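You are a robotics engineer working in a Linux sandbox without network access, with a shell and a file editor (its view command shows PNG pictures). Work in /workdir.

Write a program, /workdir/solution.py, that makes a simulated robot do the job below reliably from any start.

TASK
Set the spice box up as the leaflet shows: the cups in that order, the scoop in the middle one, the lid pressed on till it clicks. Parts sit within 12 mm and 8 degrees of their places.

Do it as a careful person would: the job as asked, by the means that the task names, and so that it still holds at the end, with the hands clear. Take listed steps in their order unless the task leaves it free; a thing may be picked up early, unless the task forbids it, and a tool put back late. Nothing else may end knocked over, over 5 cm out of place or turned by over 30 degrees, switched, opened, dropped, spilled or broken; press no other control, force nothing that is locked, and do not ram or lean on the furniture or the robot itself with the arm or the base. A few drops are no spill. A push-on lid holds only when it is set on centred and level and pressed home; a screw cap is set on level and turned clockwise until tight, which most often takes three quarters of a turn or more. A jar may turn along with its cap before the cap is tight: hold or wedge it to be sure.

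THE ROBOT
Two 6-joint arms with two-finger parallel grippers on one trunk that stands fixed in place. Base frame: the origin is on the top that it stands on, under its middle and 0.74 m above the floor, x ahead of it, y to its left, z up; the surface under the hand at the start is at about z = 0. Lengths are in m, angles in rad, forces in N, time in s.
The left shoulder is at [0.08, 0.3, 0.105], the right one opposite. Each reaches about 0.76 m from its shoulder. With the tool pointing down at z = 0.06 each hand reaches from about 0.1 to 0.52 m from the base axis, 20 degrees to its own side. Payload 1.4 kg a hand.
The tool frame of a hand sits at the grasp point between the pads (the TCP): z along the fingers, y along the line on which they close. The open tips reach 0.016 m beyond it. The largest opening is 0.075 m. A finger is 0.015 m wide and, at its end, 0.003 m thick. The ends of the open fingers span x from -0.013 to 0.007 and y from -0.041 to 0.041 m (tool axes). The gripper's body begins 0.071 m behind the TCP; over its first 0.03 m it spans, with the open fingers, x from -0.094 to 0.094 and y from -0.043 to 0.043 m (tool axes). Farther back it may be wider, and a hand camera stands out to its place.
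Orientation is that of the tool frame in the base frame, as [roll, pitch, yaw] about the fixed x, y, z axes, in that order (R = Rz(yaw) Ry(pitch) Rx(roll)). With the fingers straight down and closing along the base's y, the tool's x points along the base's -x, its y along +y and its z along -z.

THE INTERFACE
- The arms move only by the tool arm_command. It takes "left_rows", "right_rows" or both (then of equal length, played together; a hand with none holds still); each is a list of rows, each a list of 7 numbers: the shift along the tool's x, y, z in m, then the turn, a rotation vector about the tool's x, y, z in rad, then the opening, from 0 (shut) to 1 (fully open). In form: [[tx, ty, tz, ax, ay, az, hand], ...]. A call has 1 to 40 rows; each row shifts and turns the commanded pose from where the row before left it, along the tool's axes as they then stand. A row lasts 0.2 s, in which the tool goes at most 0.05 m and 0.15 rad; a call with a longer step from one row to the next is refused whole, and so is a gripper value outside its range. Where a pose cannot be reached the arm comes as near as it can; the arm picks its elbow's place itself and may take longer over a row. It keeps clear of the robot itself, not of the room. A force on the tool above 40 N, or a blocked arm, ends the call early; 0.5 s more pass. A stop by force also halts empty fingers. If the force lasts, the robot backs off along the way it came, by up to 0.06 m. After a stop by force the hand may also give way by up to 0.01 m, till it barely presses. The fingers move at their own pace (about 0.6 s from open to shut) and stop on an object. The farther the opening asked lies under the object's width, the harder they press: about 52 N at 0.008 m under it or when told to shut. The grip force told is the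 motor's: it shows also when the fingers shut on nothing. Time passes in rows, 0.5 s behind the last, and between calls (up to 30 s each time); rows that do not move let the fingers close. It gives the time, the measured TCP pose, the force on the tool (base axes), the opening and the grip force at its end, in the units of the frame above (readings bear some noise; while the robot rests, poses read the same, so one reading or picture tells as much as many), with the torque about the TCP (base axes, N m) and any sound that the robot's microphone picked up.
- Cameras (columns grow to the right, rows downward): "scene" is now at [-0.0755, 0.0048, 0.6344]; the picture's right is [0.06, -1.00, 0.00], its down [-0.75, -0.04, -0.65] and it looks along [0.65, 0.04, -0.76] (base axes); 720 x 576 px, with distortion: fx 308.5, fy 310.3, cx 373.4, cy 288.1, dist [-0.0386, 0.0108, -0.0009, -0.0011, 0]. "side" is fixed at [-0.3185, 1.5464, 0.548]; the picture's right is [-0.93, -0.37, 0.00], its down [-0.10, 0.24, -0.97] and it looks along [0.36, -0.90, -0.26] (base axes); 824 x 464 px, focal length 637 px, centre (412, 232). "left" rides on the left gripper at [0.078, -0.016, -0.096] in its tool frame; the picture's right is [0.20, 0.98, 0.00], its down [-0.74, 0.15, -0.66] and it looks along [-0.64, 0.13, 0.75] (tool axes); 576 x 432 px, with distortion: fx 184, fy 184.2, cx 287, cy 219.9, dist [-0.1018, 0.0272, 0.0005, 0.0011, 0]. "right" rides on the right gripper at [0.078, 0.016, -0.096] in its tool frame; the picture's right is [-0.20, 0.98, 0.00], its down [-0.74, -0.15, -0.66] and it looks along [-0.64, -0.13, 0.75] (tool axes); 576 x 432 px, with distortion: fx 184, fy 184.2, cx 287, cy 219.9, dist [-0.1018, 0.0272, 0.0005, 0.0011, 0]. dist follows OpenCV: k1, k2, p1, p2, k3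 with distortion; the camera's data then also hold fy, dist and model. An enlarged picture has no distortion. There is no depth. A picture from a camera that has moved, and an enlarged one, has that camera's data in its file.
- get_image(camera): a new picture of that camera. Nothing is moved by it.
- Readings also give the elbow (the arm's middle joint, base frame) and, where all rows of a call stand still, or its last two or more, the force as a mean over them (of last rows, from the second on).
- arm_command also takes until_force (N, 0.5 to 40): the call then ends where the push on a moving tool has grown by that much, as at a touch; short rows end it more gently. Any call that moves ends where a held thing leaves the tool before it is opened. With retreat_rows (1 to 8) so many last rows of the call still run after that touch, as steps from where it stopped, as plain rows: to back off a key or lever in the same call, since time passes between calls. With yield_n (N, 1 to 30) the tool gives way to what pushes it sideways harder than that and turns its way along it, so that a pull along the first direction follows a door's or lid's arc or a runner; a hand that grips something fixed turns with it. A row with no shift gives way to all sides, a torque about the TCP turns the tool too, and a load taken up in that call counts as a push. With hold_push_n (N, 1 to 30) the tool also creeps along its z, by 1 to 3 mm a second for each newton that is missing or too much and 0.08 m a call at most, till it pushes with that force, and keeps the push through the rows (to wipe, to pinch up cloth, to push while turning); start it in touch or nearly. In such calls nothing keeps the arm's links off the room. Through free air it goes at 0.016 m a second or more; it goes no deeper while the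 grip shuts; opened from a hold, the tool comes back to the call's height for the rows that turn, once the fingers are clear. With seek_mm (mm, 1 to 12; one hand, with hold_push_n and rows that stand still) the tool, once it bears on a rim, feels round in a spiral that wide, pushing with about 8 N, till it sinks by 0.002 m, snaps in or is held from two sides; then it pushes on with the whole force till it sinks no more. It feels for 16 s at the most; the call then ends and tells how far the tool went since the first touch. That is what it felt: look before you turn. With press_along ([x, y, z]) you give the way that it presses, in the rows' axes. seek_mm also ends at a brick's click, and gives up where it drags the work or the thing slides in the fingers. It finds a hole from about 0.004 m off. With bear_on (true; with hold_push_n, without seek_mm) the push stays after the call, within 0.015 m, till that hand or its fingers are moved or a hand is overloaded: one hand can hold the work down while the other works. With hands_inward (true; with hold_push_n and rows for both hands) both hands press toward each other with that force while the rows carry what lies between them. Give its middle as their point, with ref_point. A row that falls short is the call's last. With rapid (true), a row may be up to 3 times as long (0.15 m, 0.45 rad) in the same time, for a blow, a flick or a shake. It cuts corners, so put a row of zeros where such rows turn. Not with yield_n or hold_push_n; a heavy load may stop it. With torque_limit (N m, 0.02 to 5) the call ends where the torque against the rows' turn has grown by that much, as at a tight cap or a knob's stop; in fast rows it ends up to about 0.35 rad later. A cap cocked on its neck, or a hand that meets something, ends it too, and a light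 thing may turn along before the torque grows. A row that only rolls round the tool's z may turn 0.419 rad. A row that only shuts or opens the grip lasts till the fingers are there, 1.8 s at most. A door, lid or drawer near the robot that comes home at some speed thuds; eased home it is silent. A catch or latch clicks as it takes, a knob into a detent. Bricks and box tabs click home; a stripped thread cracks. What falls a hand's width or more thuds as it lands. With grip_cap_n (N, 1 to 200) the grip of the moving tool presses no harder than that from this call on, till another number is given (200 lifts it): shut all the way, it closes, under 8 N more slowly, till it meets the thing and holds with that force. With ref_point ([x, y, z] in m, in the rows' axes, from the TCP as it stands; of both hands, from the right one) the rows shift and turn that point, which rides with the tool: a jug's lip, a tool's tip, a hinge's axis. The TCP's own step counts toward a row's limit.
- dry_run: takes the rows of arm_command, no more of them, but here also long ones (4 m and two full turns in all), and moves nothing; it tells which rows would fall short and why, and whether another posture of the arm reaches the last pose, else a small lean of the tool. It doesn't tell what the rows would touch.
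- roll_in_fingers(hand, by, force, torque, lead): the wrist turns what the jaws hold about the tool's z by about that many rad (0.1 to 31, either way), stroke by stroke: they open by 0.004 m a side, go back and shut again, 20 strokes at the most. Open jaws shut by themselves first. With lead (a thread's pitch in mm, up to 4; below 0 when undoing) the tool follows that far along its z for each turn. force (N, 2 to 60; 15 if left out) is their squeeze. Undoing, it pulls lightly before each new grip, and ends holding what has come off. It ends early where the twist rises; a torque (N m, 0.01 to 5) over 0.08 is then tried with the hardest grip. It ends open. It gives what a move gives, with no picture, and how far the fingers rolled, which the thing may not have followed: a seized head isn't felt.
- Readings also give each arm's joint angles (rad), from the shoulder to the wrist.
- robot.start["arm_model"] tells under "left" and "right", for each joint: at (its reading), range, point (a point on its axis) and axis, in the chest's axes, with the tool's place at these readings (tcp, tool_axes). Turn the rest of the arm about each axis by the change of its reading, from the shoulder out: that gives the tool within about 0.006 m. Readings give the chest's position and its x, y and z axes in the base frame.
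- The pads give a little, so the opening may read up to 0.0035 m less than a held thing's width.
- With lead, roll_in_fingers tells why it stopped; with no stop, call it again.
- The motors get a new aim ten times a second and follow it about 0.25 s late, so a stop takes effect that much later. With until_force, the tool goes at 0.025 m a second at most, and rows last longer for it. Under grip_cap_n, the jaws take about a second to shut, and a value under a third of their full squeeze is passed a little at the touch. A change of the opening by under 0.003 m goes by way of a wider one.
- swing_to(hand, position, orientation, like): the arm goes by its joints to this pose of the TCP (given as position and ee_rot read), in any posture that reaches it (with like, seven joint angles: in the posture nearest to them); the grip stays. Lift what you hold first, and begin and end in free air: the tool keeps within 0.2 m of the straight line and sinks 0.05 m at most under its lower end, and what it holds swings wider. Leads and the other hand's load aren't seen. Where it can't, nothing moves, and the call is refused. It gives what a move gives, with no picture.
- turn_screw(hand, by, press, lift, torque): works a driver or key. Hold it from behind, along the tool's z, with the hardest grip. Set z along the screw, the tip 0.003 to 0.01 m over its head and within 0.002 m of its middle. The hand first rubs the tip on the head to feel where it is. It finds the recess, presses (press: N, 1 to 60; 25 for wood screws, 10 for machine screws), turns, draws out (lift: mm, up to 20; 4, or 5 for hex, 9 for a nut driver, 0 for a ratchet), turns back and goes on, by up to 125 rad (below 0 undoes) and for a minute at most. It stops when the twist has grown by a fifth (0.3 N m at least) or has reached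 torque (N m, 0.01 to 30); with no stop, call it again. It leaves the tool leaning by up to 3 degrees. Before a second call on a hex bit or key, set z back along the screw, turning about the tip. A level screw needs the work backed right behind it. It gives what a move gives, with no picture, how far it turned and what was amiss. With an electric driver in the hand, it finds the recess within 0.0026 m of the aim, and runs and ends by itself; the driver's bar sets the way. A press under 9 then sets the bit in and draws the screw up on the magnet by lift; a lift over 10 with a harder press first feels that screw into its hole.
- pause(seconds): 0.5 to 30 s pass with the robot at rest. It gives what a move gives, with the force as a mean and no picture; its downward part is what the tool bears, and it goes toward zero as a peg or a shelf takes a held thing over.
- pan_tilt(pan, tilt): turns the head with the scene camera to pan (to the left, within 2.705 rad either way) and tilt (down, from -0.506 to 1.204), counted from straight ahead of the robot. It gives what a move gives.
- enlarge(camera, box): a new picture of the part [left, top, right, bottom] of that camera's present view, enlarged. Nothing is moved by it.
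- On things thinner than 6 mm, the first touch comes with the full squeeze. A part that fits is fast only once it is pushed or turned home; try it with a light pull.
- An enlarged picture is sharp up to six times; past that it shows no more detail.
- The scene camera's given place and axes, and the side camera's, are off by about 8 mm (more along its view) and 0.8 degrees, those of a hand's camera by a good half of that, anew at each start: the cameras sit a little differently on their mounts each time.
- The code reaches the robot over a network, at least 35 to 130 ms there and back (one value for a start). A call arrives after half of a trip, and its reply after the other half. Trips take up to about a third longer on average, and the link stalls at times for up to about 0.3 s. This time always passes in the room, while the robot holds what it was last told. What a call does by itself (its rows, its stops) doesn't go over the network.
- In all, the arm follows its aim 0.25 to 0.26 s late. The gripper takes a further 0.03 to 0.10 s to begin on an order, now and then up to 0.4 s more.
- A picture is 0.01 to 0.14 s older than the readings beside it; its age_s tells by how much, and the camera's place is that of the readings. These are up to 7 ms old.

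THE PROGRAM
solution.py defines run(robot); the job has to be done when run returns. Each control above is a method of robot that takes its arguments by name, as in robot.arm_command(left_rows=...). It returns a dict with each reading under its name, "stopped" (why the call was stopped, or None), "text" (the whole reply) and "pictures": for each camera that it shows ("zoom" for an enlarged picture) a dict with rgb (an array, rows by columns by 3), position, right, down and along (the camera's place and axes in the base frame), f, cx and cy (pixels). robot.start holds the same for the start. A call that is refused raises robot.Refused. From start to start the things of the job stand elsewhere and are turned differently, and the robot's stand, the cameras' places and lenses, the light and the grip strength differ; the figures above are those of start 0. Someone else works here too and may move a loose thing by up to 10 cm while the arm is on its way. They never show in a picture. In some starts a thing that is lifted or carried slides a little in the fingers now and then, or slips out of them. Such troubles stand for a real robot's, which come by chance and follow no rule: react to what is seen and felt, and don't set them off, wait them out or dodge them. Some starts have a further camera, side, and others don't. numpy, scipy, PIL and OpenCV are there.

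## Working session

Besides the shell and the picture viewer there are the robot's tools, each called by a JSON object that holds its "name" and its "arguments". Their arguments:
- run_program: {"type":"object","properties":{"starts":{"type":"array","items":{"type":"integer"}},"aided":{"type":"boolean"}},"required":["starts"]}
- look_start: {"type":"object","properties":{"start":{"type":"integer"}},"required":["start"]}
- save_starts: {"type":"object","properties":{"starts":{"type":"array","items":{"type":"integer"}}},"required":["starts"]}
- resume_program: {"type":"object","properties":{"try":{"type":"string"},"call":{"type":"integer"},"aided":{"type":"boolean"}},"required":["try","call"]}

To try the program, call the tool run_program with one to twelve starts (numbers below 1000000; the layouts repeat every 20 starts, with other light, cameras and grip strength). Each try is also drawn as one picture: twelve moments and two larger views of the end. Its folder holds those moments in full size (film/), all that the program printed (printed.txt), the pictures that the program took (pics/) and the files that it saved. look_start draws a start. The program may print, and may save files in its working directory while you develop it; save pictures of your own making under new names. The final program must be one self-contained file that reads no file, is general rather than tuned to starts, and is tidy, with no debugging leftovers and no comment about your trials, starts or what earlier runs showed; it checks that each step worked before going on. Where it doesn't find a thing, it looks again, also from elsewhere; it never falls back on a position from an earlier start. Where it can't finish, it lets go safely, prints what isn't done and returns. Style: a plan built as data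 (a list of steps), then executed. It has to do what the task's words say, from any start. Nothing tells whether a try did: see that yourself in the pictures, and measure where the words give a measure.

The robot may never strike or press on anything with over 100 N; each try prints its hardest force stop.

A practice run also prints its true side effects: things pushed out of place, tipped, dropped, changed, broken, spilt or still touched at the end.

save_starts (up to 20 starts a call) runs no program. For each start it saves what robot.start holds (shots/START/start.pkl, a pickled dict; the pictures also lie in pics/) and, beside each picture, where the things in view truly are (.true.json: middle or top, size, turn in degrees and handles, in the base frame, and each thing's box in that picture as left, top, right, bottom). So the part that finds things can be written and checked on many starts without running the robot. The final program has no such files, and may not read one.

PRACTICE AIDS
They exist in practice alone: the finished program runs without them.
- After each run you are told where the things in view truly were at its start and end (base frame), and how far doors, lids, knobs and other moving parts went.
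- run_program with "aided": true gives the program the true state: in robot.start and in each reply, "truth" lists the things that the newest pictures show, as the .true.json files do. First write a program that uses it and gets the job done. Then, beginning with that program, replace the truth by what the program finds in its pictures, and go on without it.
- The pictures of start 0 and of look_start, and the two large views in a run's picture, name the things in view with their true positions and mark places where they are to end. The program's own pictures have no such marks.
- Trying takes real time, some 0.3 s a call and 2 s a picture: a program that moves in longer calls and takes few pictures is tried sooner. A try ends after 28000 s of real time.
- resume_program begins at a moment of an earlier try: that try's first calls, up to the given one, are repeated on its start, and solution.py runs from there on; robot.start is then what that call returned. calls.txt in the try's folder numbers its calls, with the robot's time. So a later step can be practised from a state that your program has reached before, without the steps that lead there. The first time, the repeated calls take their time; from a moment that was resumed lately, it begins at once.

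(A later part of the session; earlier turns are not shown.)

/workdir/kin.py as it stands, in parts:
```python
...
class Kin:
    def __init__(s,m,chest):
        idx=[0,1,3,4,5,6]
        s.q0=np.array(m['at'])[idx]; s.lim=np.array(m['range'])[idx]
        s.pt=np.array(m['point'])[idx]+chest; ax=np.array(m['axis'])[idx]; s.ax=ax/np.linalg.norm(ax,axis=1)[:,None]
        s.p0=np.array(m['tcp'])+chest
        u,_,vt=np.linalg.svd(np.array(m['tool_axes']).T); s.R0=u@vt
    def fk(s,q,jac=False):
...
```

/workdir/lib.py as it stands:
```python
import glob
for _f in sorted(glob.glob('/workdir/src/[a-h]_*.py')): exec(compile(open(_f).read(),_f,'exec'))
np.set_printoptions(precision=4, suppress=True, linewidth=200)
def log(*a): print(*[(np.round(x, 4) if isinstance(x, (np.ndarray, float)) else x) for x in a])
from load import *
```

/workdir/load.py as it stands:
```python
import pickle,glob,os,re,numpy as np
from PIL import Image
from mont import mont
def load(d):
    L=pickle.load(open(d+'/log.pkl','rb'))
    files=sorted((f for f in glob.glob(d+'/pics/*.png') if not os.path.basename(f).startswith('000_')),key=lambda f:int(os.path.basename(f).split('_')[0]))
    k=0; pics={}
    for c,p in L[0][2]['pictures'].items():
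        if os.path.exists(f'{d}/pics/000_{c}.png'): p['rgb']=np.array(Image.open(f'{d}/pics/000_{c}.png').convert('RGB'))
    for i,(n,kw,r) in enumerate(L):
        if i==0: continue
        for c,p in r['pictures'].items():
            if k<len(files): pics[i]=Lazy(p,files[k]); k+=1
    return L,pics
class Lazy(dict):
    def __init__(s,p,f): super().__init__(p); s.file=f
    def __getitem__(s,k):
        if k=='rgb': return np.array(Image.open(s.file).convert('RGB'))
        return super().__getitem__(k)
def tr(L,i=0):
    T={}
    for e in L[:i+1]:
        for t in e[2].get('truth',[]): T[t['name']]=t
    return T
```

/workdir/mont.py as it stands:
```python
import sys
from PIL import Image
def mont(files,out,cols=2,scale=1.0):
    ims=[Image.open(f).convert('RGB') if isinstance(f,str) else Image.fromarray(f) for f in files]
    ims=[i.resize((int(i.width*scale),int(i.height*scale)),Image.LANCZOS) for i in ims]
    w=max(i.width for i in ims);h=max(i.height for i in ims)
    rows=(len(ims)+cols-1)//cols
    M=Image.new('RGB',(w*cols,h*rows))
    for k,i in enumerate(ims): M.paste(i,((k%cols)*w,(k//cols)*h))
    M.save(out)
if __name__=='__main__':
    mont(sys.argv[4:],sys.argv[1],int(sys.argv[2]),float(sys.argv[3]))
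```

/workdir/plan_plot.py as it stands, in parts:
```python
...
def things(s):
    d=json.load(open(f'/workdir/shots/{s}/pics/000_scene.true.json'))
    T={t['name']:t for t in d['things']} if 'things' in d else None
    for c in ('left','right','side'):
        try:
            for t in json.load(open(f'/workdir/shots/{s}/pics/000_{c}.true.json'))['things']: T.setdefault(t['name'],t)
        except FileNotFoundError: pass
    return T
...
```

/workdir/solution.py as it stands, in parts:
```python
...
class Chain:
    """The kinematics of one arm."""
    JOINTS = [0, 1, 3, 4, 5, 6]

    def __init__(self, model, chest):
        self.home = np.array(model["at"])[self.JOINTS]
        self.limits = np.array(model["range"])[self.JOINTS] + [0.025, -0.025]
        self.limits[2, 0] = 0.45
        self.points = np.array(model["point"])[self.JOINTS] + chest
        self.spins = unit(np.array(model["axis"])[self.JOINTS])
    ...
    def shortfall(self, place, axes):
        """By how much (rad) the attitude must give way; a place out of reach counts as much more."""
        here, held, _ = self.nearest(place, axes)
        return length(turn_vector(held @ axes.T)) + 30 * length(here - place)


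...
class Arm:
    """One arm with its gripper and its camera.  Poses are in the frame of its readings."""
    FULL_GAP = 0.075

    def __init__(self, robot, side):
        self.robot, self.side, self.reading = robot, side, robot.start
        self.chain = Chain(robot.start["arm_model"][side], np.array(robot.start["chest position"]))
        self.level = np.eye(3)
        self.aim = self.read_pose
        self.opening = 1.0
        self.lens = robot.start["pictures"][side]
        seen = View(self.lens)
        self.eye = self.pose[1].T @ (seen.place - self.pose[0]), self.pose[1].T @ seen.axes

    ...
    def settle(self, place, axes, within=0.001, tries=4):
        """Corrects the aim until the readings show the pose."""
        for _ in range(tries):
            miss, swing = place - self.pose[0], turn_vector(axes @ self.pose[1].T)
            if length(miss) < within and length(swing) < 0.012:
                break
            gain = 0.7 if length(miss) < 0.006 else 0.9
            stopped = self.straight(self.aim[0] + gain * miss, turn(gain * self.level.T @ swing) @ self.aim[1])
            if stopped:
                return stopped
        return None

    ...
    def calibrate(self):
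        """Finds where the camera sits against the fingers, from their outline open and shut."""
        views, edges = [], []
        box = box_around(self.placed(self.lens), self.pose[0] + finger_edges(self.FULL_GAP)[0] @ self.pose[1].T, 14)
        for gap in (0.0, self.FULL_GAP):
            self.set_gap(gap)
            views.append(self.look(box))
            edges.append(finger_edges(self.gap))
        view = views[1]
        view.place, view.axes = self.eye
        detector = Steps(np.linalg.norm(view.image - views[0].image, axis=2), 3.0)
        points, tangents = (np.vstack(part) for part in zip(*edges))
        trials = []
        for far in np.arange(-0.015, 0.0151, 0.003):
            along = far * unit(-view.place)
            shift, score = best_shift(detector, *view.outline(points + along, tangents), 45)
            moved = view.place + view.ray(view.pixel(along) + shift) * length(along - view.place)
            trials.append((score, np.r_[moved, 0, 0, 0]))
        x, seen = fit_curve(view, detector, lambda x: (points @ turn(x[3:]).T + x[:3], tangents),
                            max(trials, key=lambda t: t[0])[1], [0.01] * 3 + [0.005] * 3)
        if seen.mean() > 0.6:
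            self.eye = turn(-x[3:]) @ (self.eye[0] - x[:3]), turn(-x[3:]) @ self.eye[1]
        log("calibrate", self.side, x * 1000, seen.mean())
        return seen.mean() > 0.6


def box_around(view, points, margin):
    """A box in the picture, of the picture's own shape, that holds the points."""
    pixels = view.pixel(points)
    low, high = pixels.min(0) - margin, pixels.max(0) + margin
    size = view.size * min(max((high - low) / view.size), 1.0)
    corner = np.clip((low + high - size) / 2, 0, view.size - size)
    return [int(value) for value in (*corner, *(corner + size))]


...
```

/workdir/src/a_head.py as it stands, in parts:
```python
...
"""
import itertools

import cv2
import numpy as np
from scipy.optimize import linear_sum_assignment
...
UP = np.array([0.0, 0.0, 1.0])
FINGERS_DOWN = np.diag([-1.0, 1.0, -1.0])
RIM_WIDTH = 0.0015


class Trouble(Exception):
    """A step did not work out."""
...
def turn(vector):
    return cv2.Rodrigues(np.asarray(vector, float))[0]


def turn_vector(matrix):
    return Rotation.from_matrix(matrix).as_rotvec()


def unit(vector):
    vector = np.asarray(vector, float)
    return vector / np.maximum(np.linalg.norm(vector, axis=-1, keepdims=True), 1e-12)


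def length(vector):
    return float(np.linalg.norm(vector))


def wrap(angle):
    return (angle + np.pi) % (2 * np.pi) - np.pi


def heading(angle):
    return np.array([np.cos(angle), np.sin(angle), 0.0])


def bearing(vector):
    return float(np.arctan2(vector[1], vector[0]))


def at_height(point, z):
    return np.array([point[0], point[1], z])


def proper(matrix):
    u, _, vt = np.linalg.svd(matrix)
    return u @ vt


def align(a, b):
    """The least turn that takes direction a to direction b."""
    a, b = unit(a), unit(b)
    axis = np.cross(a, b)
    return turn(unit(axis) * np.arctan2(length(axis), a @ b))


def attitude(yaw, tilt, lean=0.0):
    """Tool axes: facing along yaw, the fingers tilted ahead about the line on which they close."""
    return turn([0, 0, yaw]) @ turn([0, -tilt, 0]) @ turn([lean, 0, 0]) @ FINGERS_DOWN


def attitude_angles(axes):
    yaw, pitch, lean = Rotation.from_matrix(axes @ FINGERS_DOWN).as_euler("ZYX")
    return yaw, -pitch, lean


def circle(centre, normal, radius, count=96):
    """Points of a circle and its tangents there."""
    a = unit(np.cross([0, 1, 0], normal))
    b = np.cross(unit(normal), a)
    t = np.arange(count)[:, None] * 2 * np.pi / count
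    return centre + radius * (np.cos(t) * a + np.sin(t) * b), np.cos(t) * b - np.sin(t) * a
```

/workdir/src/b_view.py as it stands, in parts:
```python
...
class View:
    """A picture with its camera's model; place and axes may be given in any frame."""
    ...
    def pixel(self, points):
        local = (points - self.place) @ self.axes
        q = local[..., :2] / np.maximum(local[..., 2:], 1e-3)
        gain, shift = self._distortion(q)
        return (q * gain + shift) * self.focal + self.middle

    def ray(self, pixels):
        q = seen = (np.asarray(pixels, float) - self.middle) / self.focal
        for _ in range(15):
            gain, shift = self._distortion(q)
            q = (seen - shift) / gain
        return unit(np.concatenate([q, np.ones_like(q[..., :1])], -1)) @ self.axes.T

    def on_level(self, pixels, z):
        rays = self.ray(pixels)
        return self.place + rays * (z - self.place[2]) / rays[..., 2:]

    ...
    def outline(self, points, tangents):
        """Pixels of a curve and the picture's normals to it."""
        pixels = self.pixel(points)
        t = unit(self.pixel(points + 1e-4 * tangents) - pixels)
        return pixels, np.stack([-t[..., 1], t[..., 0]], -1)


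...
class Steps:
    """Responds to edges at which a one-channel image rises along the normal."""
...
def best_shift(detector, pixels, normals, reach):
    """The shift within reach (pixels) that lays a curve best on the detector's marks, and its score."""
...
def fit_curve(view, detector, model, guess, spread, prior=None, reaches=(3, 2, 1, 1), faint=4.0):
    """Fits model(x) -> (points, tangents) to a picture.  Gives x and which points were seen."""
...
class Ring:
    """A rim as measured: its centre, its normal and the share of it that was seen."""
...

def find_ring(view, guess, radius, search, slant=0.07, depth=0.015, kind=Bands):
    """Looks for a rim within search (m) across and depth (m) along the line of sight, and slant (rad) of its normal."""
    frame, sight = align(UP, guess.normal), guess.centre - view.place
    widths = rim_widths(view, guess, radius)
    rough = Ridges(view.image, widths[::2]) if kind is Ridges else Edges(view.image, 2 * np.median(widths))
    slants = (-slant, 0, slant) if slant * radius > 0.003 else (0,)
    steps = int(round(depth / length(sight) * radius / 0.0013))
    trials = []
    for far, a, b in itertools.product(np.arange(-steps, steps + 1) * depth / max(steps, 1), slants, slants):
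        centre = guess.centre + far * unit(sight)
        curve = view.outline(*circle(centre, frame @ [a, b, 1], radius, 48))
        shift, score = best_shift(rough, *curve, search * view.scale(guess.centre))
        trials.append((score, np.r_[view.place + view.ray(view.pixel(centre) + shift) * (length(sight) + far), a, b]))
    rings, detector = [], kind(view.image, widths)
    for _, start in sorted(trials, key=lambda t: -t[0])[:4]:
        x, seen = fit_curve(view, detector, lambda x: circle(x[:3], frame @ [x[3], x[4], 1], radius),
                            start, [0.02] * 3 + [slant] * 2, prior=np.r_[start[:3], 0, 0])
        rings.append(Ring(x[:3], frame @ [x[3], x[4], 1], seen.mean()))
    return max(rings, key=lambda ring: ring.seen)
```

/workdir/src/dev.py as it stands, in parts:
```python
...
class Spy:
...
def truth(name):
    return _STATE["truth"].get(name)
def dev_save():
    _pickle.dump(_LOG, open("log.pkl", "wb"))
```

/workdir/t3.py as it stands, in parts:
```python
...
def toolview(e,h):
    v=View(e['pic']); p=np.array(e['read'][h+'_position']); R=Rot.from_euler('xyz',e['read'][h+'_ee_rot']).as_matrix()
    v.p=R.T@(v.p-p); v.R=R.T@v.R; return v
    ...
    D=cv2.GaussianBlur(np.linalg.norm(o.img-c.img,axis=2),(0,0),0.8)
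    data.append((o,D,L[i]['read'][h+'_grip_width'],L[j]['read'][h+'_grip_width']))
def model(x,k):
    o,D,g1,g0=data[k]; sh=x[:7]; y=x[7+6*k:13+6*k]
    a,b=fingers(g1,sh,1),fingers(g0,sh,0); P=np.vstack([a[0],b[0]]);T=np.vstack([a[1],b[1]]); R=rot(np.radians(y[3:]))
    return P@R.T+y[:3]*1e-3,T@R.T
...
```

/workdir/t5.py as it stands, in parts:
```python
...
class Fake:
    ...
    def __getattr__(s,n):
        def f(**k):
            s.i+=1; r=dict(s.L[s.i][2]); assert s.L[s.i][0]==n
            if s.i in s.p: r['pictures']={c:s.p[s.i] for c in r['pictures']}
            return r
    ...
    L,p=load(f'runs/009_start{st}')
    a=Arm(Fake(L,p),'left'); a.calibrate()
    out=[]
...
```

```bash
cd /workdir
cat > src/c_arm.py <<'E'

# ---------------------------------------------------------------- the arms

class Chain:
    """The kinematics of one arm."""
    JOINTS = [0, 1, 3, 4, 5, 6]

    def __init__(self, model, chest):
        self.home = np.array(model["at"])[self.JOINTS]
        self.limits = np.array(model["range"])[self.JOINTS] + [0.025, -0.025]
        self.limits[2, 0] = 0.45
        self.points = np.array(model["point"])[self.JOINTS] + chest
        self.spins = unit(np.array(model["axis"])[self.JOINTS])
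        self.tool = np.array(model["tcp"]) + chest, proper(np.array(model["tool_axes"]).T)
        self.foot = at_height(self.points[0], 0.0)

    def forward(self, joints):
        axes, shift = np.eye(3), np.zeros(3)
        spins, points = np.empty((6, 3)), np.empty((6, 3))
        for i in range(6):
            spins[i], points[i] = axes @ self.spins[i], axes @ self.points[i] + shift
            step = turn(spins[i] * (joints[i] - self.home[i]))
            axes, shift = step @ axes, step @ (shift - points[i]) + points[i]
        place = axes @ self.tool[0] + shift
        return place, axes @ self.tool[1], np.vstack([np.cross(spins, place - points).T, spins.T])

    def nearest(self, place, axes):
        """The nearest pose that the arm reaches; the attitude gives way before the place."""
        azimuth = bearing(place - self.foot)
        joints = self.home.copy()
        joints[0] = azimuth * self.spins[0, 2]
        joints[5] = wrap(attitude_angles(axes)[0] - azimuth) * self.spins[5, 2]
        joints = np.clip(joints, *self.limits.T)
        weights = np.array([1, 1, 1, 0.02, 0.02, 0.02])
        for _ in range(40):
            here, held, slopes = self.forward(joints)
            miss = np.r_[place - here, cv2.Rodrigues(axes @ held.T)[0].ravel()] * weights
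            slopes = slopes * weights[:, None]
            for _ in range(3):
                step = np.linalg.solve(slopes.T @ slopes + 2e-6 * np.eye(6), slopes.T @ miss)
                stuck = np.abs(np.clip(joints + step, *self.limits.T) - joints) < 1e-9
                if not slopes[:, stuck].any():
                    break
                slopes[:, stuck] = 0
            if np.abs(step).max() < 2e-4:
                break
            joints = np.clip(joints + step * min(1, 0.4 / np.abs(step).max()), *self.limits.T)
        return here, held

    def shortfall(self, place, axes):
        """By how much (rad) the attitude must give way; a place out of reach counts as much more."""
        here, held = self.nearest(place, axes)
        return length(turn_vector(held @ axes.T)) + 30 * length(here - place)


def finger_edges(gap):
    """The outer edges and tips of both fingers as the hand's camera sees them, in tool axes."""
    lines = [([7, 1.9, 10.8], [7, 5.9, -12.9], 12), ([7, 5.9, -13.9], [7, 16.0, -38.7], 10),
             ([7, 0.2, 12.3], [7, 1.0, 12.3], 4)]
    points, tangents = [], []
    for side, (a, b, count) in itertools.product((-1, 1), lines):
        points.append((np.linspace(a, b, count) * 1e-3 + [0, gap / 2, 0]) * [1, side, 1])
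        tangents.append(np.tile(unit(np.subtract(b, a)) * [side, 1, side], (count, 1)))
    return np.vstack(points), np.vstack(tangents)


class Arm:
    """One arm with its gripper and its camera.

    Places are those of its readings.  Attitudes are true ones: skew holds the
    error of the readings, as the camera last saw it against a level rim.
    """

    def __init__(self, robot, side):
        self.robot, self.side, self.reading = robot, side, robot.start
        self.chain = Chain(robot.start["arm_model"][side], np.array(robot.start["chest position"]))
        self.foot = self.chain.foot
        self.skew = np.eye(3)
        self.aim = place, axes = self.read_pose
        self.opening = 1.0
        self.lens = robot.start["pictures"][side]
        seen = View(self.lens)
        self.eye = axes.T @ (seen.place - place), axes.T @ seen.axes

    @property
    def read_pose(self):
        angles = self.reading[self.side + "_ee_rot"]
        return np.array(self.reading[self.side + "_position"]), Rotation.from_euler("xyz", angles).as_matrix()

    @property
    def pose(self):
        place, axes = self.read_pose
        return place, self.level(place) @ axes

    @property
    def gap(self):
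        return self.reading[self.side + "_grip_width"]

    def swing(self, place):
        return turn(bearing(place - self.foot) * UP)

    def level(self, place):
        return self.swing(place) @ self.skew @ self.swing(place).T

    def relevel(self, ring):
        """Takes a rim that was just measured as level, and gives it as it lies then."""
        change, place = align(ring.normal, UP), self.pose[0]
        self.skew = self.swing(place).T @ change @ self.swing(place) @ self.skew
        return Ring(place + change @ (ring.centre - place), UP, ring.seen)

    def on_tool(self, point):
        return self.pose[1].T @ (point - self.pose[0])

    def off_tool(self, point):
        return self.pose[0] + point @ self.pose[1].T

    def rows(self, poses):
        rows, start = [], self.aim
        for place, axes in poses:
            rows.append([*(start[1].T @ (place - start[0])), *turn_vector(start[1].T @ axes), self.opening])
            start = place, axes
        return [[float(value) for value in row] for row in rows]

    def command(self, rows, **options):
        self.reading = self.robot.arm_command(**{self.side + "_rows": rows}, **options)
        stopped = self.reading["stopped"]
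        if stopped:
            self.aim = self.read_pose
        return stopped

    def follow(self, poses, pace, **options):
        """Moves the aim through the poses, by pace (m) a row at most.  Gives the reason if it was stopped."""
        steps, last = [], self.aim
        for place, axes in (self.chain.nearest(*pose) for pose in poses):
            swing = turn_vector(axes @ last[1].T)
            count = int(max(length(place - last[0]) / pace, length(swing) / 0.14)) + 1
            steps += [(last[0] + (place - last[0]) * k / count, turn(swing * k / count) @ last[1])
                      for k in range(1, count + 1)]
            last = place, axes
        for first in range(0, len(steps), 40):
            batch = steps[first:first + 40]
            stopped = self.command(self.rows(batch), **options)
            if stopped:
                return stopped
            self.aim = batch[-1]
            if length(self.aim[0] - self.pose[0]) > 0.03:
                self.aim = self.read_pose
                return "the arm fell short"
        return None

    def shift(self, vector, swing=(0, 0, 0), pace=0.015, **options):
        swing = self.level(self.aim[0]).T @ np.asarray(swing, float)
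        return self.follow([(self.aim[0] + vector, turn(swing) @ self.aim[1])], pace, **options)

    def settle(self, place, axes, within=0.001, tries=3, **options):
        """Corrects the aim until the readings show the pose."""
        for _ in range(tries):
            miss, swing = place - self.pose[0], turn_vector(axes @ self.pose[1].T)
            if length(miss) < within and length(swing) < 0.015:
                break
            gain = np.where(np.abs(miss) < 0.004, 0.75, 0.97)
            stopped = self.shift(gain * miss, 0.85 * swing, **options)
            if stopped:
                return stopped
        return None

    def arc(self, start, end):
        """Poses from start to end that swing round the arm's foot, but no farther ahead than the two."""
        def polar(place, axes):
            out = place - self.foot
            yaw, tilt, lean = attitude_angles(axes)
            return np.array([bearing(out), length(out[:2]), out[2], wrap(yaw - bearing(out)), tilt, lean])
        a, b = polar(*start), polar(*end)
        change = b - a
        way = length([change[0] * max(a[1], b[1]), change[1], change[2]])
        count = int(max(way / 0.03, length([change[0] + change[3], change[4], change[5]]) / 0.125)) + 1
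        ahead = max(start[0][0], end[0][0], OPEN_GROUND) - self.foot[0]
        poses = []
        for azimuth, radius, z, roll, tilt, lean in np.linspace(a, b, count + 1)[1:]:
            radius = min(radius, ahead / max(np.cos(azimuth), 1e-3))
            poses.append((self.foot + heading(azimuth) * radius + z * UP, attitude(azimuth + roll, tilt, lean)))
        return poses

    def route(self, place, axes):
        """The way to a pose: out of the far side and away from the foot first, into them last."""
        def gate(place, axes):
            out = at_height(place - self.foot, 0.0)
            share = min(1.0, (OPEN_GROUND - self.foot[0]) / max(out[0], 1e-3))
            return place + out * (max(share, 0.2 / length(out)) - 1), axes
        end = place, self.level(place).T @ axes
        stops = [self.aim, end]
        if abs(bearing(place - self.foot) - bearing(self.aim[0] - self.foot)) > 0.15:
            stops[1:1] = gate(*self.aim), gate(*end)
        return [pose for a, b in zip(stops, stops[1:]) for pose in self.arc(a, b)]

    def travel(self, place, axes, pace=0.04):
        return self.follow(self.route(place, axes), pace)

    def is_clear(self, place, axes):
        """Whether the arm can go down to a pose without meeting the robot."""
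        poses = self.route(at_height(place, CARRY_HEIGHT), axes)[::-3][::-1] + [(place, self.level(place).T @ axes)]
        rows = self.rows([self.chain.nearest(*pose) for pose in poses])
        report = self.robot.dry_run(**{self.side + "_rows": rows}).get(self.side + " hand would fall short", "")
        return str(len(rows)) not in re.findall(r"\d+", report.split("(")[0])

    def set_gap(self, gap, **options):
        self.opening = float(np.clip(gap / FULL_GAP, 0, 1))
        return self.command([[0, 0, 0, 0, 0, 0, self.opening]], **options)

    def placed(self, picture):
        place, axes = self.pose
        return View(picture, place + axes @ self.eye[0], axes @ self.eye[1])

    def enlarge(self, box):
        return self.robot.enlarge(camera=self.side, box=box)["pictures"]["zoom"]

    def look(self, centre, radius):
        """A picture from the hand that shows a level disc."""
        return self.enlarge(box_around(self.placed(self.lens), circle(centre, UP, radius)[0], 4))

    def calibrate(self):
        """Finds where the camera sits against the fingers, from their outline open and shut."""
        views, edges = [], []
        box = box_around(self.placed(self.lens), self.off_tool(finger_edges(FULL_GAP)[0]), 14)
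        for gap in (0.0, FULL_GAP):
            self.set_gap(gap)
            views.append(View(self.enlarge(box), *self.eye))
            edges.append(finger_edges(self.gap))
        view = views[1]
        detector = Steps(np.linalg.norm(view.image - views[0].image, axis=2), 3.0)
        points, tangents = (np.vstack(part) for part in zip(*edges))
        trials = []
        for far in np.arange(-0.015, 0.0151, 0.003):
            along = far * unit(-view.place)
            shift, score = best_shift(detector, *view.outline(points + along, tangents), 45)
            moved = view.place + view.ray(view.pixel(along) + shift) * length(along - view.place)
            trials.append((score, np.r_[moved, 0, 0, 0]))
        x, seen = fit_curve(view, detector, lambda x: (points @ turn(x[3:]).T + x[:3], tangents),
                            max(trials, key=lambda t: t[0])[1], [0.01] * 3 + [0.005] * 3)
        log("calibrate", self.side, x * 1000, seen.mean())
        if seen.mean() > 0.6:
            self.eye = turn(-x[3:]) @ (self.eye[0] - x[:3]), turn(-x[3:]) @ self.eye[1]
        return seen.mean() > 0.6


def box_around(view, points, margin):
    """A box in the picture, of the picture's own shape, that holds the points."""
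    pixels = view.pixel(points)
    low, high = pixels.min(0) - margin, pixels.max(0) + margin
    size = view.size * np.clip(max((high - low) / view.size), 0.12, 1.0)
    corner = np.clip((low + high - size) / 2, 0, view.size - size)
    return [int(value) for value in (*corner, *(corner + size))]
E
python3 - <<'E'
s=open('/workdir/src/a_head.py').read()
s=s.replace("import itertools\n","import itertools\nimport re\nfrom collections import namedtuple\n")
s=s.replace("RIM_WIDTH = 0.0015\n",'''
# The things (m).  A rim's radius is that of the middle of its top face.
RIM_WIDTH = 0.0015
CUP_RIM, CUP_RADIUS, CUP_HEIGHT = 0.02725, 0.0278, 0.042
TIN_RIM, TIN_INSIDE, TIN_HEIGHT, TIN_FLOOR = 0.0904, 0.0895, 0.05, 0.0015
RING_RADIUS, RING_STEP = 0.0587, np.radians(59)

# The hand (m).
FULL_GAP = 0.075
FINGERTIP = np.array([0.0, 0.0, 0.016])
CARRY_HEIGHT = 0.115
OPEN_GROUND = 0.44
''')
open('/workdir/src/a_head.py','w').write(s)
E
cat > src/d_plan.py <<'E'

# ---------------------------------------------------------------- choosing grips

# An upright cylinder that the hand must keep off; with a bore it is a wall.
Obstacle = namedtuple("Obstacle", "top radius bore", defaults=(0.0,))
# Where the fingertips go to take or leave a thing, how wide they open there, and what stands near.
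Site = namedtuple("Site", "point gap obstacles")
# How a hand stands at a site; slide is where along the fingertips the thing is held.
Stance = namedtuple("Stance", "cost arm tilt slide yaw")

TILTS = np.radians([-15, -8, 0, 8, 14, 20, 25, 30, 35, 40])
YAWS = np.radians(np.arange(-180, 180, 10))
HAND_BODY = np.array([[x, y, z] for x, z in ((0.094, -0.078), (0.06, -0.09), (0.007, -0.071), (-0.094, -0.071))
                      for y in np.linspace(-0.042, 0.042, 5)])


def finger_points(gap):
    points = [[x, gap / 2 + max(0.003, 0.0014 + 0.16 * up, 0.4 * up - 0.006), FINGERTIP[2] - up]
              for up in (0, 0.003, 0.006, 0.009, 0.012, 0.016, 0.02, 0.026, 0.035, 0.05)
              for x in np.linspace(-0.007 - up, 0.007, 7)]
    return np.vstack([points, np.multiply(points, [1, -1, 1])])


def clearance(points, obstacles):
    """The least distance of any of the points from the obstacles."""
    least = 1.0
    for top, radius, bore in obstacles:
        out = np.linalg.norm(points[:, :2] - top[:2], axis=1)
        least = min(least, np.maximum(np.maximum(out - radius, bore - out), points[:, 2] - top[2]).min())
    return least


def hand_pose(point, stance):
    axes = attitude(stance.yaw, stance.tilt)
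    return point - axes @ (FINGERTIP + [stance.slide, 0, 0]), axes


def crowding(site, fingers, stance):
    """What it costs that fingers and hand come near other things, or near the arm's own foot."""
    place, axes = hand_pose(site.point, stance)
    body = place + HAND_BODY @ axes.T
    room = min(clearance(body, site.obstacles), body[:, 2].min() - 0.012)
    own = np.linalg.norm(np.vstack([body, place])[:, :2] - stance.arm.foot[:2], axis=1).min()
    return ((max(0.004 - clearance(place + fingers @ axes.T, site.obstacles), 0) / 0.002) ** 2
            + (max(0.022 - room, 0) / 0.006) ** 2 + (max(0.09 - own, 0) / 0.03) ** 2)


def strain(site, stance):
    """What it costs that the arm comes near the end of its reach."""
    arm = stance.arm
    place, axes = hand_pose(site.point, stance)
    out = heading(bearing(place - arm.foot))
    axes = turn(0.05 * np.cross(UP, out)) @ arm.level(place).T @ axes
    return sum((arm.chain.shortfall(place + 0.008 * out + rise * UP, axes) / allowed) ** 2
               for rise, allowed in ((0.0, 0.02), (0.065, 0.04)))


def best_stance(site, arm, tilt, slide, yaws, limit):
    """The least costly way for an arm to stand at a site with this tilt, if one costs less than limit."""
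    out = site.point - arm.foot
    beyond_leaflet = site.point[0] > 0.5 and site.point[1] * arm.foot[1] < -0.02
    if beyond_leaflet or length(out[:2]) > 0.63:
        return None
    fingers, stances, best = finger_points(site.gap), [], None
    for yaw in yaws:
        roll = abs(wrap(yaw - bearing(out)))
        stance = Stance(0.3 * roll ** 2 + (max(roll - 1.8, 0) / 0.08) ** 2, arm, tilt, slide, yaw)
        if stance.cost < limit:
            stances.append(stance._replace(cost=stance.cost + crowding(site, fingers, stance)))
    for stance in sorted(stances, key=lambda s: s.cost):
        if stance.cost >= limit:
            break
        cost = stance.cost + strain(site, stance)
        if cost < limit:
            place, axes = hand_pose(site.point, stance)
            near = min(length(out[:2]), length(site.point[:2])) < 0.19
            if not near or arm.is_clear(place - 0.004 * heading(bearing(out)), axes):
                best, limit = stance._replace(cost=cost), cost
    return best


def best_carry(arms, source, target, limit, slides=(0.0,)):
    """The stances at both ends of a carry, and their cost: one arm, and one tilt so that the thing stays upright."""
    best = None
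    for tilt, arm, slide in itertools.product(sorted(TILTS, key=lambda t: abs(t - 0.33)), arms, slides):
        cost = ((tilt - 0.33) / 0.35) ** 2 + (slide / 0.006) ** 2
        end = cost < limit and best_stance(target, arm, tilt, slide, YAWS, limit - cost)
        start = end and best_stance(source, arm, tilt, slide, YAWS, limit - cost - end.cost)
        if start:
            limit = cost + start.cost + end.cost
            best = limit, start, end
    return best
E
cat > t6.py <<'E'
from lib import *
from plan_plot import things
import time,sys
class R0:
    def __init__(s,st): s.start=pickle.load(open(f'shots/{st}/start.pkl','rb'))
Arm.is_clear=lambda s,p,a: True
N={'turmeric':None,'red chilli':0,'coconut':-59,'mustard seed':-118,'pink salt':-177,'cardamom':124,'cumin':62}
for st in map(int,sys.argv[1:]):
    T=things(st); r=R0(st); arms=[Arm(r,'left'),Arm(r,'right')]
    top={n[:-4]:at_height(t['centre'],t['foot_top_z'][1]) for n,t in T.items() if n.endswith('cup')}
    tin=at_height(T['round spice tin']['centre'],0.05)
    o=[];t0=time.time()
    for n,ang in N.items():
        slot=at_height(tin,0.0435)+(0 if ang is None else RING_RADIUS*heading(np.radians(ang)))
        obs=[Obstacle(p,CUP_RADIUS) for m,p in top.items() if m!=n]+[Obstacle(tin,0.092,TIN_INSIDE)]
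        src=Site(top[n]-0.011*UP,0.07,obs); dst=Site(slot-0.011*UP,0.059,obs)
        b=best_carry(arms,src,dst,14,(0,-0.004,0.004))
        if b: o.append("%s%d/%+d %.1f"%(b[1].arm.side[0],np.degrees(b[1].tilt).round(),b[1].slide*1000,b[0]))
        else:
            c=[(best_stance(dst,a,t,s,YAWS,20),) for a in arms for t in TILTS[4:] for s in (0,-0.004,0.004)]
            c=min([x[0] for x in c if x[0]],key=lambda s:s.cost,default=None)
            o.append('RELAY(%s)'%('%s%d %.1f'%(c.arm.side[0],np.degrees(c.tilt).round(),c.cost) if c else 'NONE'))
        top[n]=slot
    print("%2d"%st,*[x.ljust(15) for x in o],round(time.time()-t0),flush=True)
E
(python3 t6.py 0 1 2 3 4 5 6 7 8 9 > /tmp/a & python3 t6.py 10 11 12 13 14 15 16 17 18 19 > /tmp/b; wait; cat /tmp/a /tmp/b)
```

```text
 0 l30/+0 0.3      l20/+0 0.1      l25/+0 0.2      r25/+0 0.6      l8/+0 0.5       l20/+0 0.6      l35/+0 2.3      4
 1 l20/+0 0.0      l20/+0 0.2      l25/+0 0.2      r25/+0 0.3      l25/+0 0.6      l20/+0 0.3      l35/+0 2.2      1
 2 l20/+0 0.0      l30/+0 1.1      l25/+0 0.9      l14/+0 1.8      l8/+0 1.5       l8/+0 0.5       l14/+4 1.7      4
 3 r20/+0 0.0      l20/+0 0.1      l25/+0 0.2      r25/+0 0.3      l8/+0 0.8       l20/+0 1.1      l35/+0 2.5      1
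 4 r20/+0 0.0      l40/+0 11.4     r25/+0 1.0      r25/+0 0.4      l35/+4 2.5      l20/+0 0.3      r14/+4 0.8      11
 5 l20/+0 0.0      l25/+0 0.1      l30/+4 1.3      r25/+0 0.3      l25/+0 0.5      l20/+0 0.3      l25/-4 3.7      3
 6 l30/+0 0.5      l25/+0 0.4      l30/+0 1.7      r30/+4 1.7      l25/+0 0.5      l20/+0 0.3      l25/-4 2.7      8
 7 r20/+0 0.0      l20/+0 0.0      l25/+0 0.3      l14/+0 1.1      l8/+0 1.8       l20/+0 0.4      l14/+4 1.4      1
 8 RELAY(r20 0.0)  r20/+0 0.0      r25/+0 0.7      RELAY(r20 0.2)  r25/+0 0.3      r20/+0 1.0      r14/+4 1.0      9
 9 l20/+0 0.0      l20/+0 0.1      l25/+0 0.2      l25/+4 1.6      l8/+0 0.5       l20/+0 0.6      l35/+0 2.2      3
10 r40/-4 2.6      r14/+0 0.1      r25/+0 0.8      r25/+0 0.5      r35/+4 2.2      r20/+0 1.1      r14/+4 0.9      14
11 l20/+0 0.0      r20/+0 0.1      l30/+0 3.0      r25/+0 0.3      l8/+0 0.6       l20/+0 0.3      l35/+0 2.1      3
12 r20/+0 0.0      l25/-4 0.7      r14/+0 0.7      r40/+0 4.3      l25/+0 0.5      l20/+0 0.3      l25/-4 2.7      6
13 l30/+0 0.4      r20/+0 0.0      r25/+0 0.9      r25/+0 0.4      r25/+0 0.4      l20/+0 0.3      l30/+4 4.7      7
14 l25/+0 0.1      l30/+0 1.5      r25/+4 1.1      r25/+0 0.3      l25/+0 0.4      l20/+0 0.7      l25/+4 4.7      4
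15 r20/+0 0.0      r25/+0 0.1      l40/+4 11.6     r25/+0 0.4      l25/+4 1.0      l20/+0 0.3      l35/-4 5.0      7
16 l20/+0 1.0      r20/+0 0.1      r14/+0 0.7      l30/+0 7.4      l25/+0 0.5      l20/+0 0.3      l25/-4 3.4      3
17 l20/+0 0.0      l30/+4 1.1      r30/+4 2.5      r25/+0 0.3      l25/+0 0.4      l20/+0 0.4      l25/+4 4.6      6
18 l20/+0 0.0      l20/+0 0.2      l25/+0 0.2      r25/+0 0.3      l8/+0 0.6       l20/+0 0.3      l35/+0 2.1      1
19 r35/+0 0.7      r25/+0 0.1      r14/+0 0.9      r25/+0 0.4      r25/+0 0.4      l25/+0 0.4      l35/+4 6.8      8
```

```bash
cd /workdir && python3 - <<'E'
from lib import *
for st in (0,1,6,9):
    L,p=load(f'runs/009_start{st}')
    for i,(n,kw,r) in enumerate(L):
        if kw.get('grip_cap_n'):
            T=tr(L,i+1); P=np.array(r['left_position'])
            cups={n:at_height(t['centre'],t['foot_top_z'][1]) for n,t in T.items() if n.endswith('cup')}
            nm=min(cups,key=lambda n:length(cups[n]-P)); c=cups[nm]; az=bearing(c-[0.06,0.3,0])
            print(st,nm[:6],'az %.0f r %.2f'%(np.degrees(az),length((c-[0.06,0.3,0])[:2])),np.round(turn(-az*UP)@(P-c)*1000,1),np.round(np.degrees(r['left_joint angles']),1))
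E
```

```text
0 cumin  az -3 r 0.33 [ 2.6 -0.2 -6.2] [ 2.6 24.7  0.  93.8 60.1 88.8 -0.6]
0 red ch az -18 r 0.38 [-1.3 -2.3  1.6] [ 18.5  13.9   0.  107.   37.1  89.7   0.5]
0 pink s az 16 r 0.39 [-0.8  4.3  4.7] [-17.   16.5   0.  103.8  38.   89.7  -0.9]
0 mustar az -30 r 0.26 [-0.5 -5.   6.8] [ 30.3 -12.2   0.  132.3  37.7  89.5   0.9]
1 cardam az -30 r 0.32 [ 1.8 -5.  -6.6] [29.8 22.5  0.  97.2 60.4 88.  -0.1]
1 cumin  az -7 r 0.39 [-0.4 -0.1 -0.6] [  6.4  17.7   0.  102.5  38.5  88.3  -0.1]
1 turmer az -11 r 0.26 [-0.8 -0.4  3.6] [  9.8 -11.    0.  132.   37.9  88.3  -0.3]
1 red ch az -20 r 0.42 [-1.7 -2.   2.9] [19.6 23.8  0.  93.1 42.5 88.3  0.1]
6 coconu az -20 r 0.32 [ 11.   -8.6 -15.4] [20.8 25.1  0.  95.5 58.9 88.7  1. ]
6 cumin  az 0 r 0.31 [-1.3  0.6  9.9] [ -1.3  -3.3   0.  125.   32.1  88.4   0. ]
6 red ch az 22 r 0.39 [ 0.9 11.6 13.1] [-23.7  13.9   0.  106.2  34.1  88.6  -1.5]
6 cardam az -57 r 0.25 [  9.8 -24.9  13.5] [ 62.6 -15.7   0.  135.1  34.9  91.3   5.6]
9 pink s az 22 r 0.32 [ 1.9  2.7 -6.4] [-21.3  23.8   0.   96.2  59.7  91.9   0.6]
9 coconu az -30 r 0.31 [ 2.2 -3.1 -0.1] [ 31.2   2.4   0.  120.4  36.8  91.4   0.7]
9 turmer az 0 r 0.41 [-0.3 -1.9  3.6] [ 1.  21.4  0.  96.3 41.4 92.3  0.5]
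9 mustar az -17 r 0.24 [ 0.2 -0.6  3.8] [ 18.4 -13.    0.  133.4  39.1  91.8   0.6]
```

```bash
cd /workdir
python3 - <<'E'
s=open('/workdir/src/c_arm.py').read()
s=s.replace('''        self.skew = np.eye(3)
''','''        self.skew, self.rise = np.eye(3), 0.0
''')
s=s.replace('''    def relevel(self, ring):''','''    def offset(self, place):
        """How far the readings lie from the room's frame: a skewed wrist moves the hand as the arm swings."""
        lever = 0.24 * np.cross(turn_vector(self.skew), UP)
        return self.swing(place) @ lever - lever + self.rise * UP

    def relevel(self, ring):''')
a=s.index('    def shift(self, vector'); b=s.index('    def arc(self')
s=s[:a]+'''    def shift(self, vector, pace=0.015, **options):
        return self.follow([(self.aim[0] + vector, self.aim[1])], pace, **options)

    def settle(self, point, goal, axes, within=0.001, tries=3, **options):
        """Corrects the aim until the readings show a point of the tool at its goal, and the attitude."""
        for _ in range(tries):
            miss, swing = goal - self.off_tool(point), turn_vector(axes @ self.pose[1].T)
            place, before = self.aim
            after = self.chain.nearest(place + miss, turn(0.85 * self.level(place).T @ swing) @ before)[1]
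            if length(miss) < within and length(turn_vector(after @ before.T)) < 0.012:
                break
            step = np.where(np.abs(miss) < 0.004, 0.75, 0.97) * miss
            stopped = self.follow([(place + step + (before - after) @ point, after)], 0.012, **options)
            if stopped:
                return stopped
        return None

'''+s[b:]
open('/workdir/src/c_arm.py','w').write(s)
s=open('/workdir/src/d_plan.py').read()
s=s.replace('''Site = namedtuple("Site", "point gap obstacles")''','''Site = namedtuple("Site", "point gap obstacles arms")''')
s=s.replace('''    beyond_leaflet = site.point[0] > 0.5 and site.point[1] * arm.foot[1] < -0.02
    if beyond_leaflet or length(out[:2]) > 0.63:''','''    if arm not in site.arms or length(out[:2]) > 0.63:''')
s=s.replace('''            place, axes = hand_pose(site.point, stance)
            near =''','''            place, axes = hand_pose(site.point + arm.offset(site.point), stance)
            near =''')
s=s.replace('''    place, axes = hand_pose(site.point, stance)
    out = heading''','''    place, axes = hand_pose(site.point + arm.offset(site.point), stance)
    out = heading''')
s=s.replace('''def best_carry(arms, source, target, limit, slides=(0.0,)):''','''def best_carry(source, target, limit, slides=(0.0,)):''')
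s=s.replace("key=lambda t: abs(t - 0.33)), arms, slides)","key=lambda t: abs(t - 0.33)), target.arms, slides)")
open('/workdir/src/d_plan.py','w').write(s)
s=open('/workdir/src/a_head.py').read()
s=s.replace("OPEN_GROUND = 0.44\n",'''OPEN_GROUND = 0.44
CUP_HOLD, CUP_SQUEEZE = 0.012, 25
''')
s=s.replace("# The things (m).",'''# The ring of cups as the leaflet shows it from above: clockwise from the far side.
MIDDLE = "turmeric"
RING = ["chilli", "coconut", "mustard", "pink salt", "cardamom", "cumin"]
CUPS = [MIDDLE] + RING

# The things (m).''')
open('/workdir/src/a_head.py','w').write(s)
E
cat > src/f_work.py <<'E'

# ---------------------------------------------------------------- the work

class Bench:
    """The two arms and what is known of the things: places maps each name to the middle of its top."""

    def __init__(self, robot):
        self.robot = robot
        self.arms = [Arm(robot, "left"), Arm(robot, "right")]
        self.places = {}
        self.seated = {}
        self.parked = set()

    # ------------------------------------------------------------ moving about

    def park(self, arm, azimuth=1.9, radius=0.3, height=0.2):
        azimuth *= np.sign(arm.foot[1])
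        self.rise(arm)
        self.go(arm, arm.foot + heading(azimuth) * radius + height * UP, attitude(azimuth, 0.4))
        self.parked.add(arm)

    def use(self, arm):
        for other in self.arms:
            if other is not arm and other not in self.parked:
                self.park(other)
        self.parked.discard(arm)

    def rise(self, arm, height=CARRY_HEIGHT, pace=0.015):
        missing = height + arm.rise - arm.aim[0][2]
        return arm.shift(missing * UP, pace) if missing > 0.004 else None

    def go(self, arm, place, axes, pace=0.04):
        stopped = arm.travel(place, axes, pace)
        if stopped:
            raise Trouble(f"the {arm.side} arm was stopped on its way: {stopped}")

    def hover(self, stance, point, height=CARRY_HEIGHT, pace=0.04):
        arm = stance.arm
        place, axes = hand_pose(point + arm.offset(point), stance)
        self.go(arm, at_height(place, height + arm.rise), axes, pace)
        return axes

    def site(self, name, point, gap):
        """A place to work at.  Beside the leaflet, which stands behind the tin, only the arm of that side goes."""
        tin = self.places["tin"]
        obstacles = [Obstacle(tin, TIN_RIM + 0.002, TIN_INSIDE)]
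        obstacles += [Obstacle(self.places[cup], CUP_RADIUS) for cup in CUPS if cup != name]
        arms = [arm for arm in self.arms if point[0] < 0.495 or (point[1] - tin[1]) * arm.foot[1] > 0]
        return Site(point, gap, obstacles, arms)

    # ------------------------------------------------------------ seeing from the hand

    def sight(self, arm, name, radius, least):
        """Finds a rim from above its last known place.  Gives it in the arm's frame, and the picture."""
        known = self.places[name]
        picture = arm.look(known + arm.offset(known), radius + 0.035)
        for search in (0.04, 0.022):
            ring = find_ring(arm.placed(picture), Ring(known + arm.offset(known)), radius, search, 0.09, 0.02)
            log("  sight", name, ring.seen, (ring.centre - known - arm.offset(known)) * 1000, np.degrees(ring.normal[:2]))
            if ring.seen < least or ring.normal[2] < 0.98:
                raise Trouble(f"the hand's camera does not find the {name} where it was")
            ring = arm.relevel(ring)
        arm.rise = ring.centre[2] - known[2]
        self.places[name] = ring.centre - arm.offset(known)
        return ring, picture

    def resight(self, arm, picture, ring, radius, least):
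        ring = find_ring(arm.placed(picture), ring, radius, 0.008, 0.03, 0.004)
        if ring.seen < least:
            log("  resight", ring.seen)
            raise Trouble("a rim is no longer where it was")
        return arm.relevel(ring)

    def held_cup(self, arm, picture, held):
        """Measures the rim of the cup in the fingers anew, in tool axes."""
        view = View(picture, *arm.eye)
        ring = find_ring(view, held, CUP_RIM, 0.008, 0.15, 0.008)
        if ring.seen < 0.5 or abs(arm.gap - 0.055) > 0.004:
            raise Trouble("the cup is no longer in the fingers")
        return ring

    def seated_cups(self, arm, picture, tin, skip=None):
        """Measures anew where the cups stand in the tin, as far as the picture shows them."""
        view, found = arm.placed(picture), []
        for name, offset in self.seated.items():
            if name != skip:
                ring = find_ring(view, Ring(tin.centre + offset), CUP_RIM, 0.007, 0.003, 0.0, fixed=True)
                if ring.seen > 0.25:
                    self.seated[name] = at_height(ring.centre - tin.centre, offset[2])
                    found.append(name)
                self.places[name] = self.places["tin"] + self.seated[name]
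        return found

    # ------------------------------------------------------------ cups

    def slot(self, name):
        """Where a cup's rim belongs, from the middle of the tin's; the cups that are in give the ring its turn."""
        sunk = (TIN_FLOOR + CUP_HEIGHT - TIN_HEIGHT) * UP
        if name == MIDDLE:
            return sunk
        index = RING.index(name)
        angles = {}
        for other, offset in self.seated.items():
            if other not in (name, MIDDLE):
                steps = (index - RING.index(other) + 3) % 6 - 3
                angles.setdefault(abs(steps), []).append(heading(bearing(offset) - steps * RING_STEP))
        way = unit(np.sum(angles[min(angles)], 0)) if angles else heading(-index * np.pi / 3)
        shift = 0.5 * (self.seated[MIDDLE] @ way) if MIDDLE in self.seated else 0.0
        return way * (RING_RADIUS + shift) + sunk

    def take_cup(self, name, stance):
        """Grips a cup from outside, just under its rim, and lifts it.  Gives its rim in tool axes."""
        arm, tip = stance.arm, FINGERTIP + [stance.slide, 0, 0]
        self.use(arm)
        arm.opening = CUP_OPEN / FULL_GAP
        axes = self.hover(stance, self.places[name])
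        ring, _ = self.sight(arm, name, CUP_RIM, 0.55)
        stopped = arm.settle(tip, ring.centre + 0.012 * UP, axes, 0.003, 2)
        if not stopped:
            ring = self.resight(arm, arm.look(ring.centre, CUP_RIM + 0.008), ring, CUP_RIM, 0.5)
            stopped = arm.settle(tip, ring.centre - CUP_HOLD * UP, axes, 0.0015, until_force=TOUCH)
        if stopped:
            raise Trouble(f"the fingers met something on their way to the {name}")
        held = Ring(arm.on_tool(ring.centre) * [1, 0, 1], arm.pose[1].T @ UP)
        arm.set_gap(0.0, grip_cap_n=CUP_SQUEEZE)
        held = self.held_cup(arm, arm.look(ring.centre, CUP_RIM + 0.008), held)
        depth = (held.centre - tip) @ held.normal
        log("  gripped", name, arm.gap, "depth", depth * 1000, (held.centre - tip) * 1000, "skew", np.degrees(turn_vector(arm.skew)))
        if depth < 0.6 * CUP_HOLD:
            raise Trouble(f"the grip on the {name} is too shallow")
        if self.rise(arm):
            raise Trouble(f"the {name} left the fingers")
        return held

    def lower_cup(self, arm, stance, held, goal, **options):
        """Brings the foot of the held cup to a point, upright."""
        axes = attitude(stance.yaw, stance.tilt)
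        axes = align(axes @ held.normal, UP) @ axes
        return arm.settle(held.centre - CUP_HEIGHT * held.normal, goal, axes, **options)

    def seat_cup(self, name, stance, held):
        """Lowers the held cup into its place in the tin, measuring both rims before each stretch."""
        arm = stance.arm
        self.hover(stance, self.places["tin"] + self.slot(name), pace=0.03)
        tin, picture = self.sight(arm, "tin", TIN_RIM, 0.3)
        heights, blocked = [0.005, -0.014, TIN_FLOOR - TIN_HEIGHT], 0
        for _ in range(12):
            held = self.held_cup(arm, picture, held)
            self.seated_cups(arm, picture, tin)
            foot = arm.off_tool(held.centre - CUP_HEIGHT * held.normal) - tin.centre
            miss = at_height(self.slot(name) - foot, 0.0)
            log("  seat", name, "foot z %.1f" % (foot[2] * 1000), "miss", miss[:2] * 1000, "lean", np.degrees((arm.pose[1] @ held.normal)[:2]), "seen %.2f %.2f" % (tin.seen, held.seen), arm.force)
            if foot[2] < heights[0] + 0.0025 and (len(heights) < 3 or length(miss) < 0.0014):
                heights.pop(0)
            if not heights:
                break
            goal = tin.centre + at_height(self.slot(name), heights[0])
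            entering = len(heights) < 3
            if self.lower_cup(arm, stance, held, goal, within=0.0012 if entering else 0.0007,
                              tries=1 if entering else 3, until_force=TOUCH) and len(heights) == 2:
                blocked += 1
                heights.insert(0, 0.005)
                self.lower_cup(arm, stance, held, goal + 0.019 * UP, tries=1)
            picture = arm.look(tin.centre, TIN_RIM + 0.008)
            tin = self.resight(arm, picture, tin, TIN_RIM, 0.25)
        else:
            raise Trouble(f"the {name} does not go down into the tin")
        self.seated[name] = arm.off_tool(held.centre) - tin.centre
        arm.set_gap(arm.gap + 0.005)
        self.rise(arm)
        picture = arm.look(tin.centre, TIN_RIM + 0.012)
        tin = self.resight(arm, picture, tin, TIN_RIM, 0.3)
        found = self.seated_cups(arm, picture, tin)
        log("  seated", name, found, self.seated[name] * 1000, (self.seated[name] - self.slot(name)) * 1000)
        if name not in found or length(self.seated[name] - self.slot(name)) > 0.007:
            del self.seated[name]
            raise Trouble(f"the {name} does not stand in its place")

    def put_cup(self, name):
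        source = self.site(name, self.places[name] - CUP_HOLD * UP, CUP_OPEN)
        target = self.site(name, self.places["tin"] + self.slot(name) - CUP_HOLD * UP, 0.059)
        carry = best_carry(source, target, 14, (0.0, -0.004, 0.004))
        if not carry:
            raise Trouble(f"no grip takes the {name} to the tin")
        cost, start, end = carry
        log("PUT", name, start.arm.side, "cost %.1f tilt %.0f slide %.0f yaw %.0f -> %.0f" % (cost, np.degrees(start.tilt), start.slide * 1000, np.degrees(start.yaw), np.degrees(end.yaw)))
        self.seat_cup(name, end, self.take_cup(name, start))
E
python3 - <<'E'
s=open('/workdir/src/a_head.py').read()
s=s.replace("CUP_HOLD, CUP_SQUEEZE = 0.012, 25\n","CUP_HOLD, CUP_OPEN, CUP_SQUEEZE = 0.012, 0.072, 25\nTOUCH = 14\n")
open('/workdir/src/a_head.py','w').write(s)
s=open('/workdir/src/b_view.py').read()
s=s.replace("depth=0.015, kind=Bands):","depth=0.015, kind=Bands, fixed=False):")
s=s.replace('''        x, seen = fit_curve(view, detector, lambda x: circle(x[:3], frame @ [x[3], x[4], 1], radius),
                            start, [0.02] * 3 + [slant] * 2, prior=np.r_[start[:3], 0, 0])''','''        if fixed:
            start[:3] = view.on_level(view.pixel(start[:3]), guess.centre[2])
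        x, seen = fit_curve(view, detector, lambda x: circle(x[:3], frame @ [x[3], x[4], 1], radius), start,
                            [0.02, 0.02, 0.0002 if fixed else 0.02, slant, slant], prior=np.r_[start[:3], 0, 0])''')
open('/workdir/src/b_view.py','w').write(s)
E
cat >> src/dev.py <<'E'
_NAMES = {"turmeric": "turmeric cup", "chilli": "red chilli cup", "coconut": "coconut cup", "mustard": "mustard seed cup", "pink salt": "pink salt cup",
          "cardamom": "cardamom cup", "cumin": "cumin cup", "tin": "round spice tin", "lid": "spice tin lid", "scoop": "spice scoop"}
def true_top(name):
    t = truth(_NAMES[name])
    return at_height(t["centre"], t["foot_top_z"][1])
E
cat > src/x_probe.py <<'E'
def run(robot):
    robot = Spy(robot)
    try:
        b = Bench(robot)
        for a in b.arms: a.calibrate()
        for name in CUPS:
            for attempt in range(2):
                for n in CUPS + ["tin"]:
                    if n not in b.seated: b.places[n] = true_top(n)
                try:
                    b.put_cup(name); break
                except Trouble as e:
                    log("TROUBLE", e)
                    for a in b.arms:
                        if a not in b.parked:
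                            a.set_gap(0.065); b.park(a)
                    robot.get_image(camera="scene")
        log("END", *["%s %s" % (n[:4], np.round((true_top(n) - true_top("tin")) * 1000)) for n in CUPS])
    finally:
        dev_save()
        print("\n" * 1500)
E
cat > build.sh <<'E'
#!/bin/bash
cd /workdir; cat src/[a-h]_*.py src/dev.py src/${1:-x_probe}.py > solution.py
E
chmod +x build.sh; ./build.sh; python3 -c "import solution"
```

```text
(no output)
```

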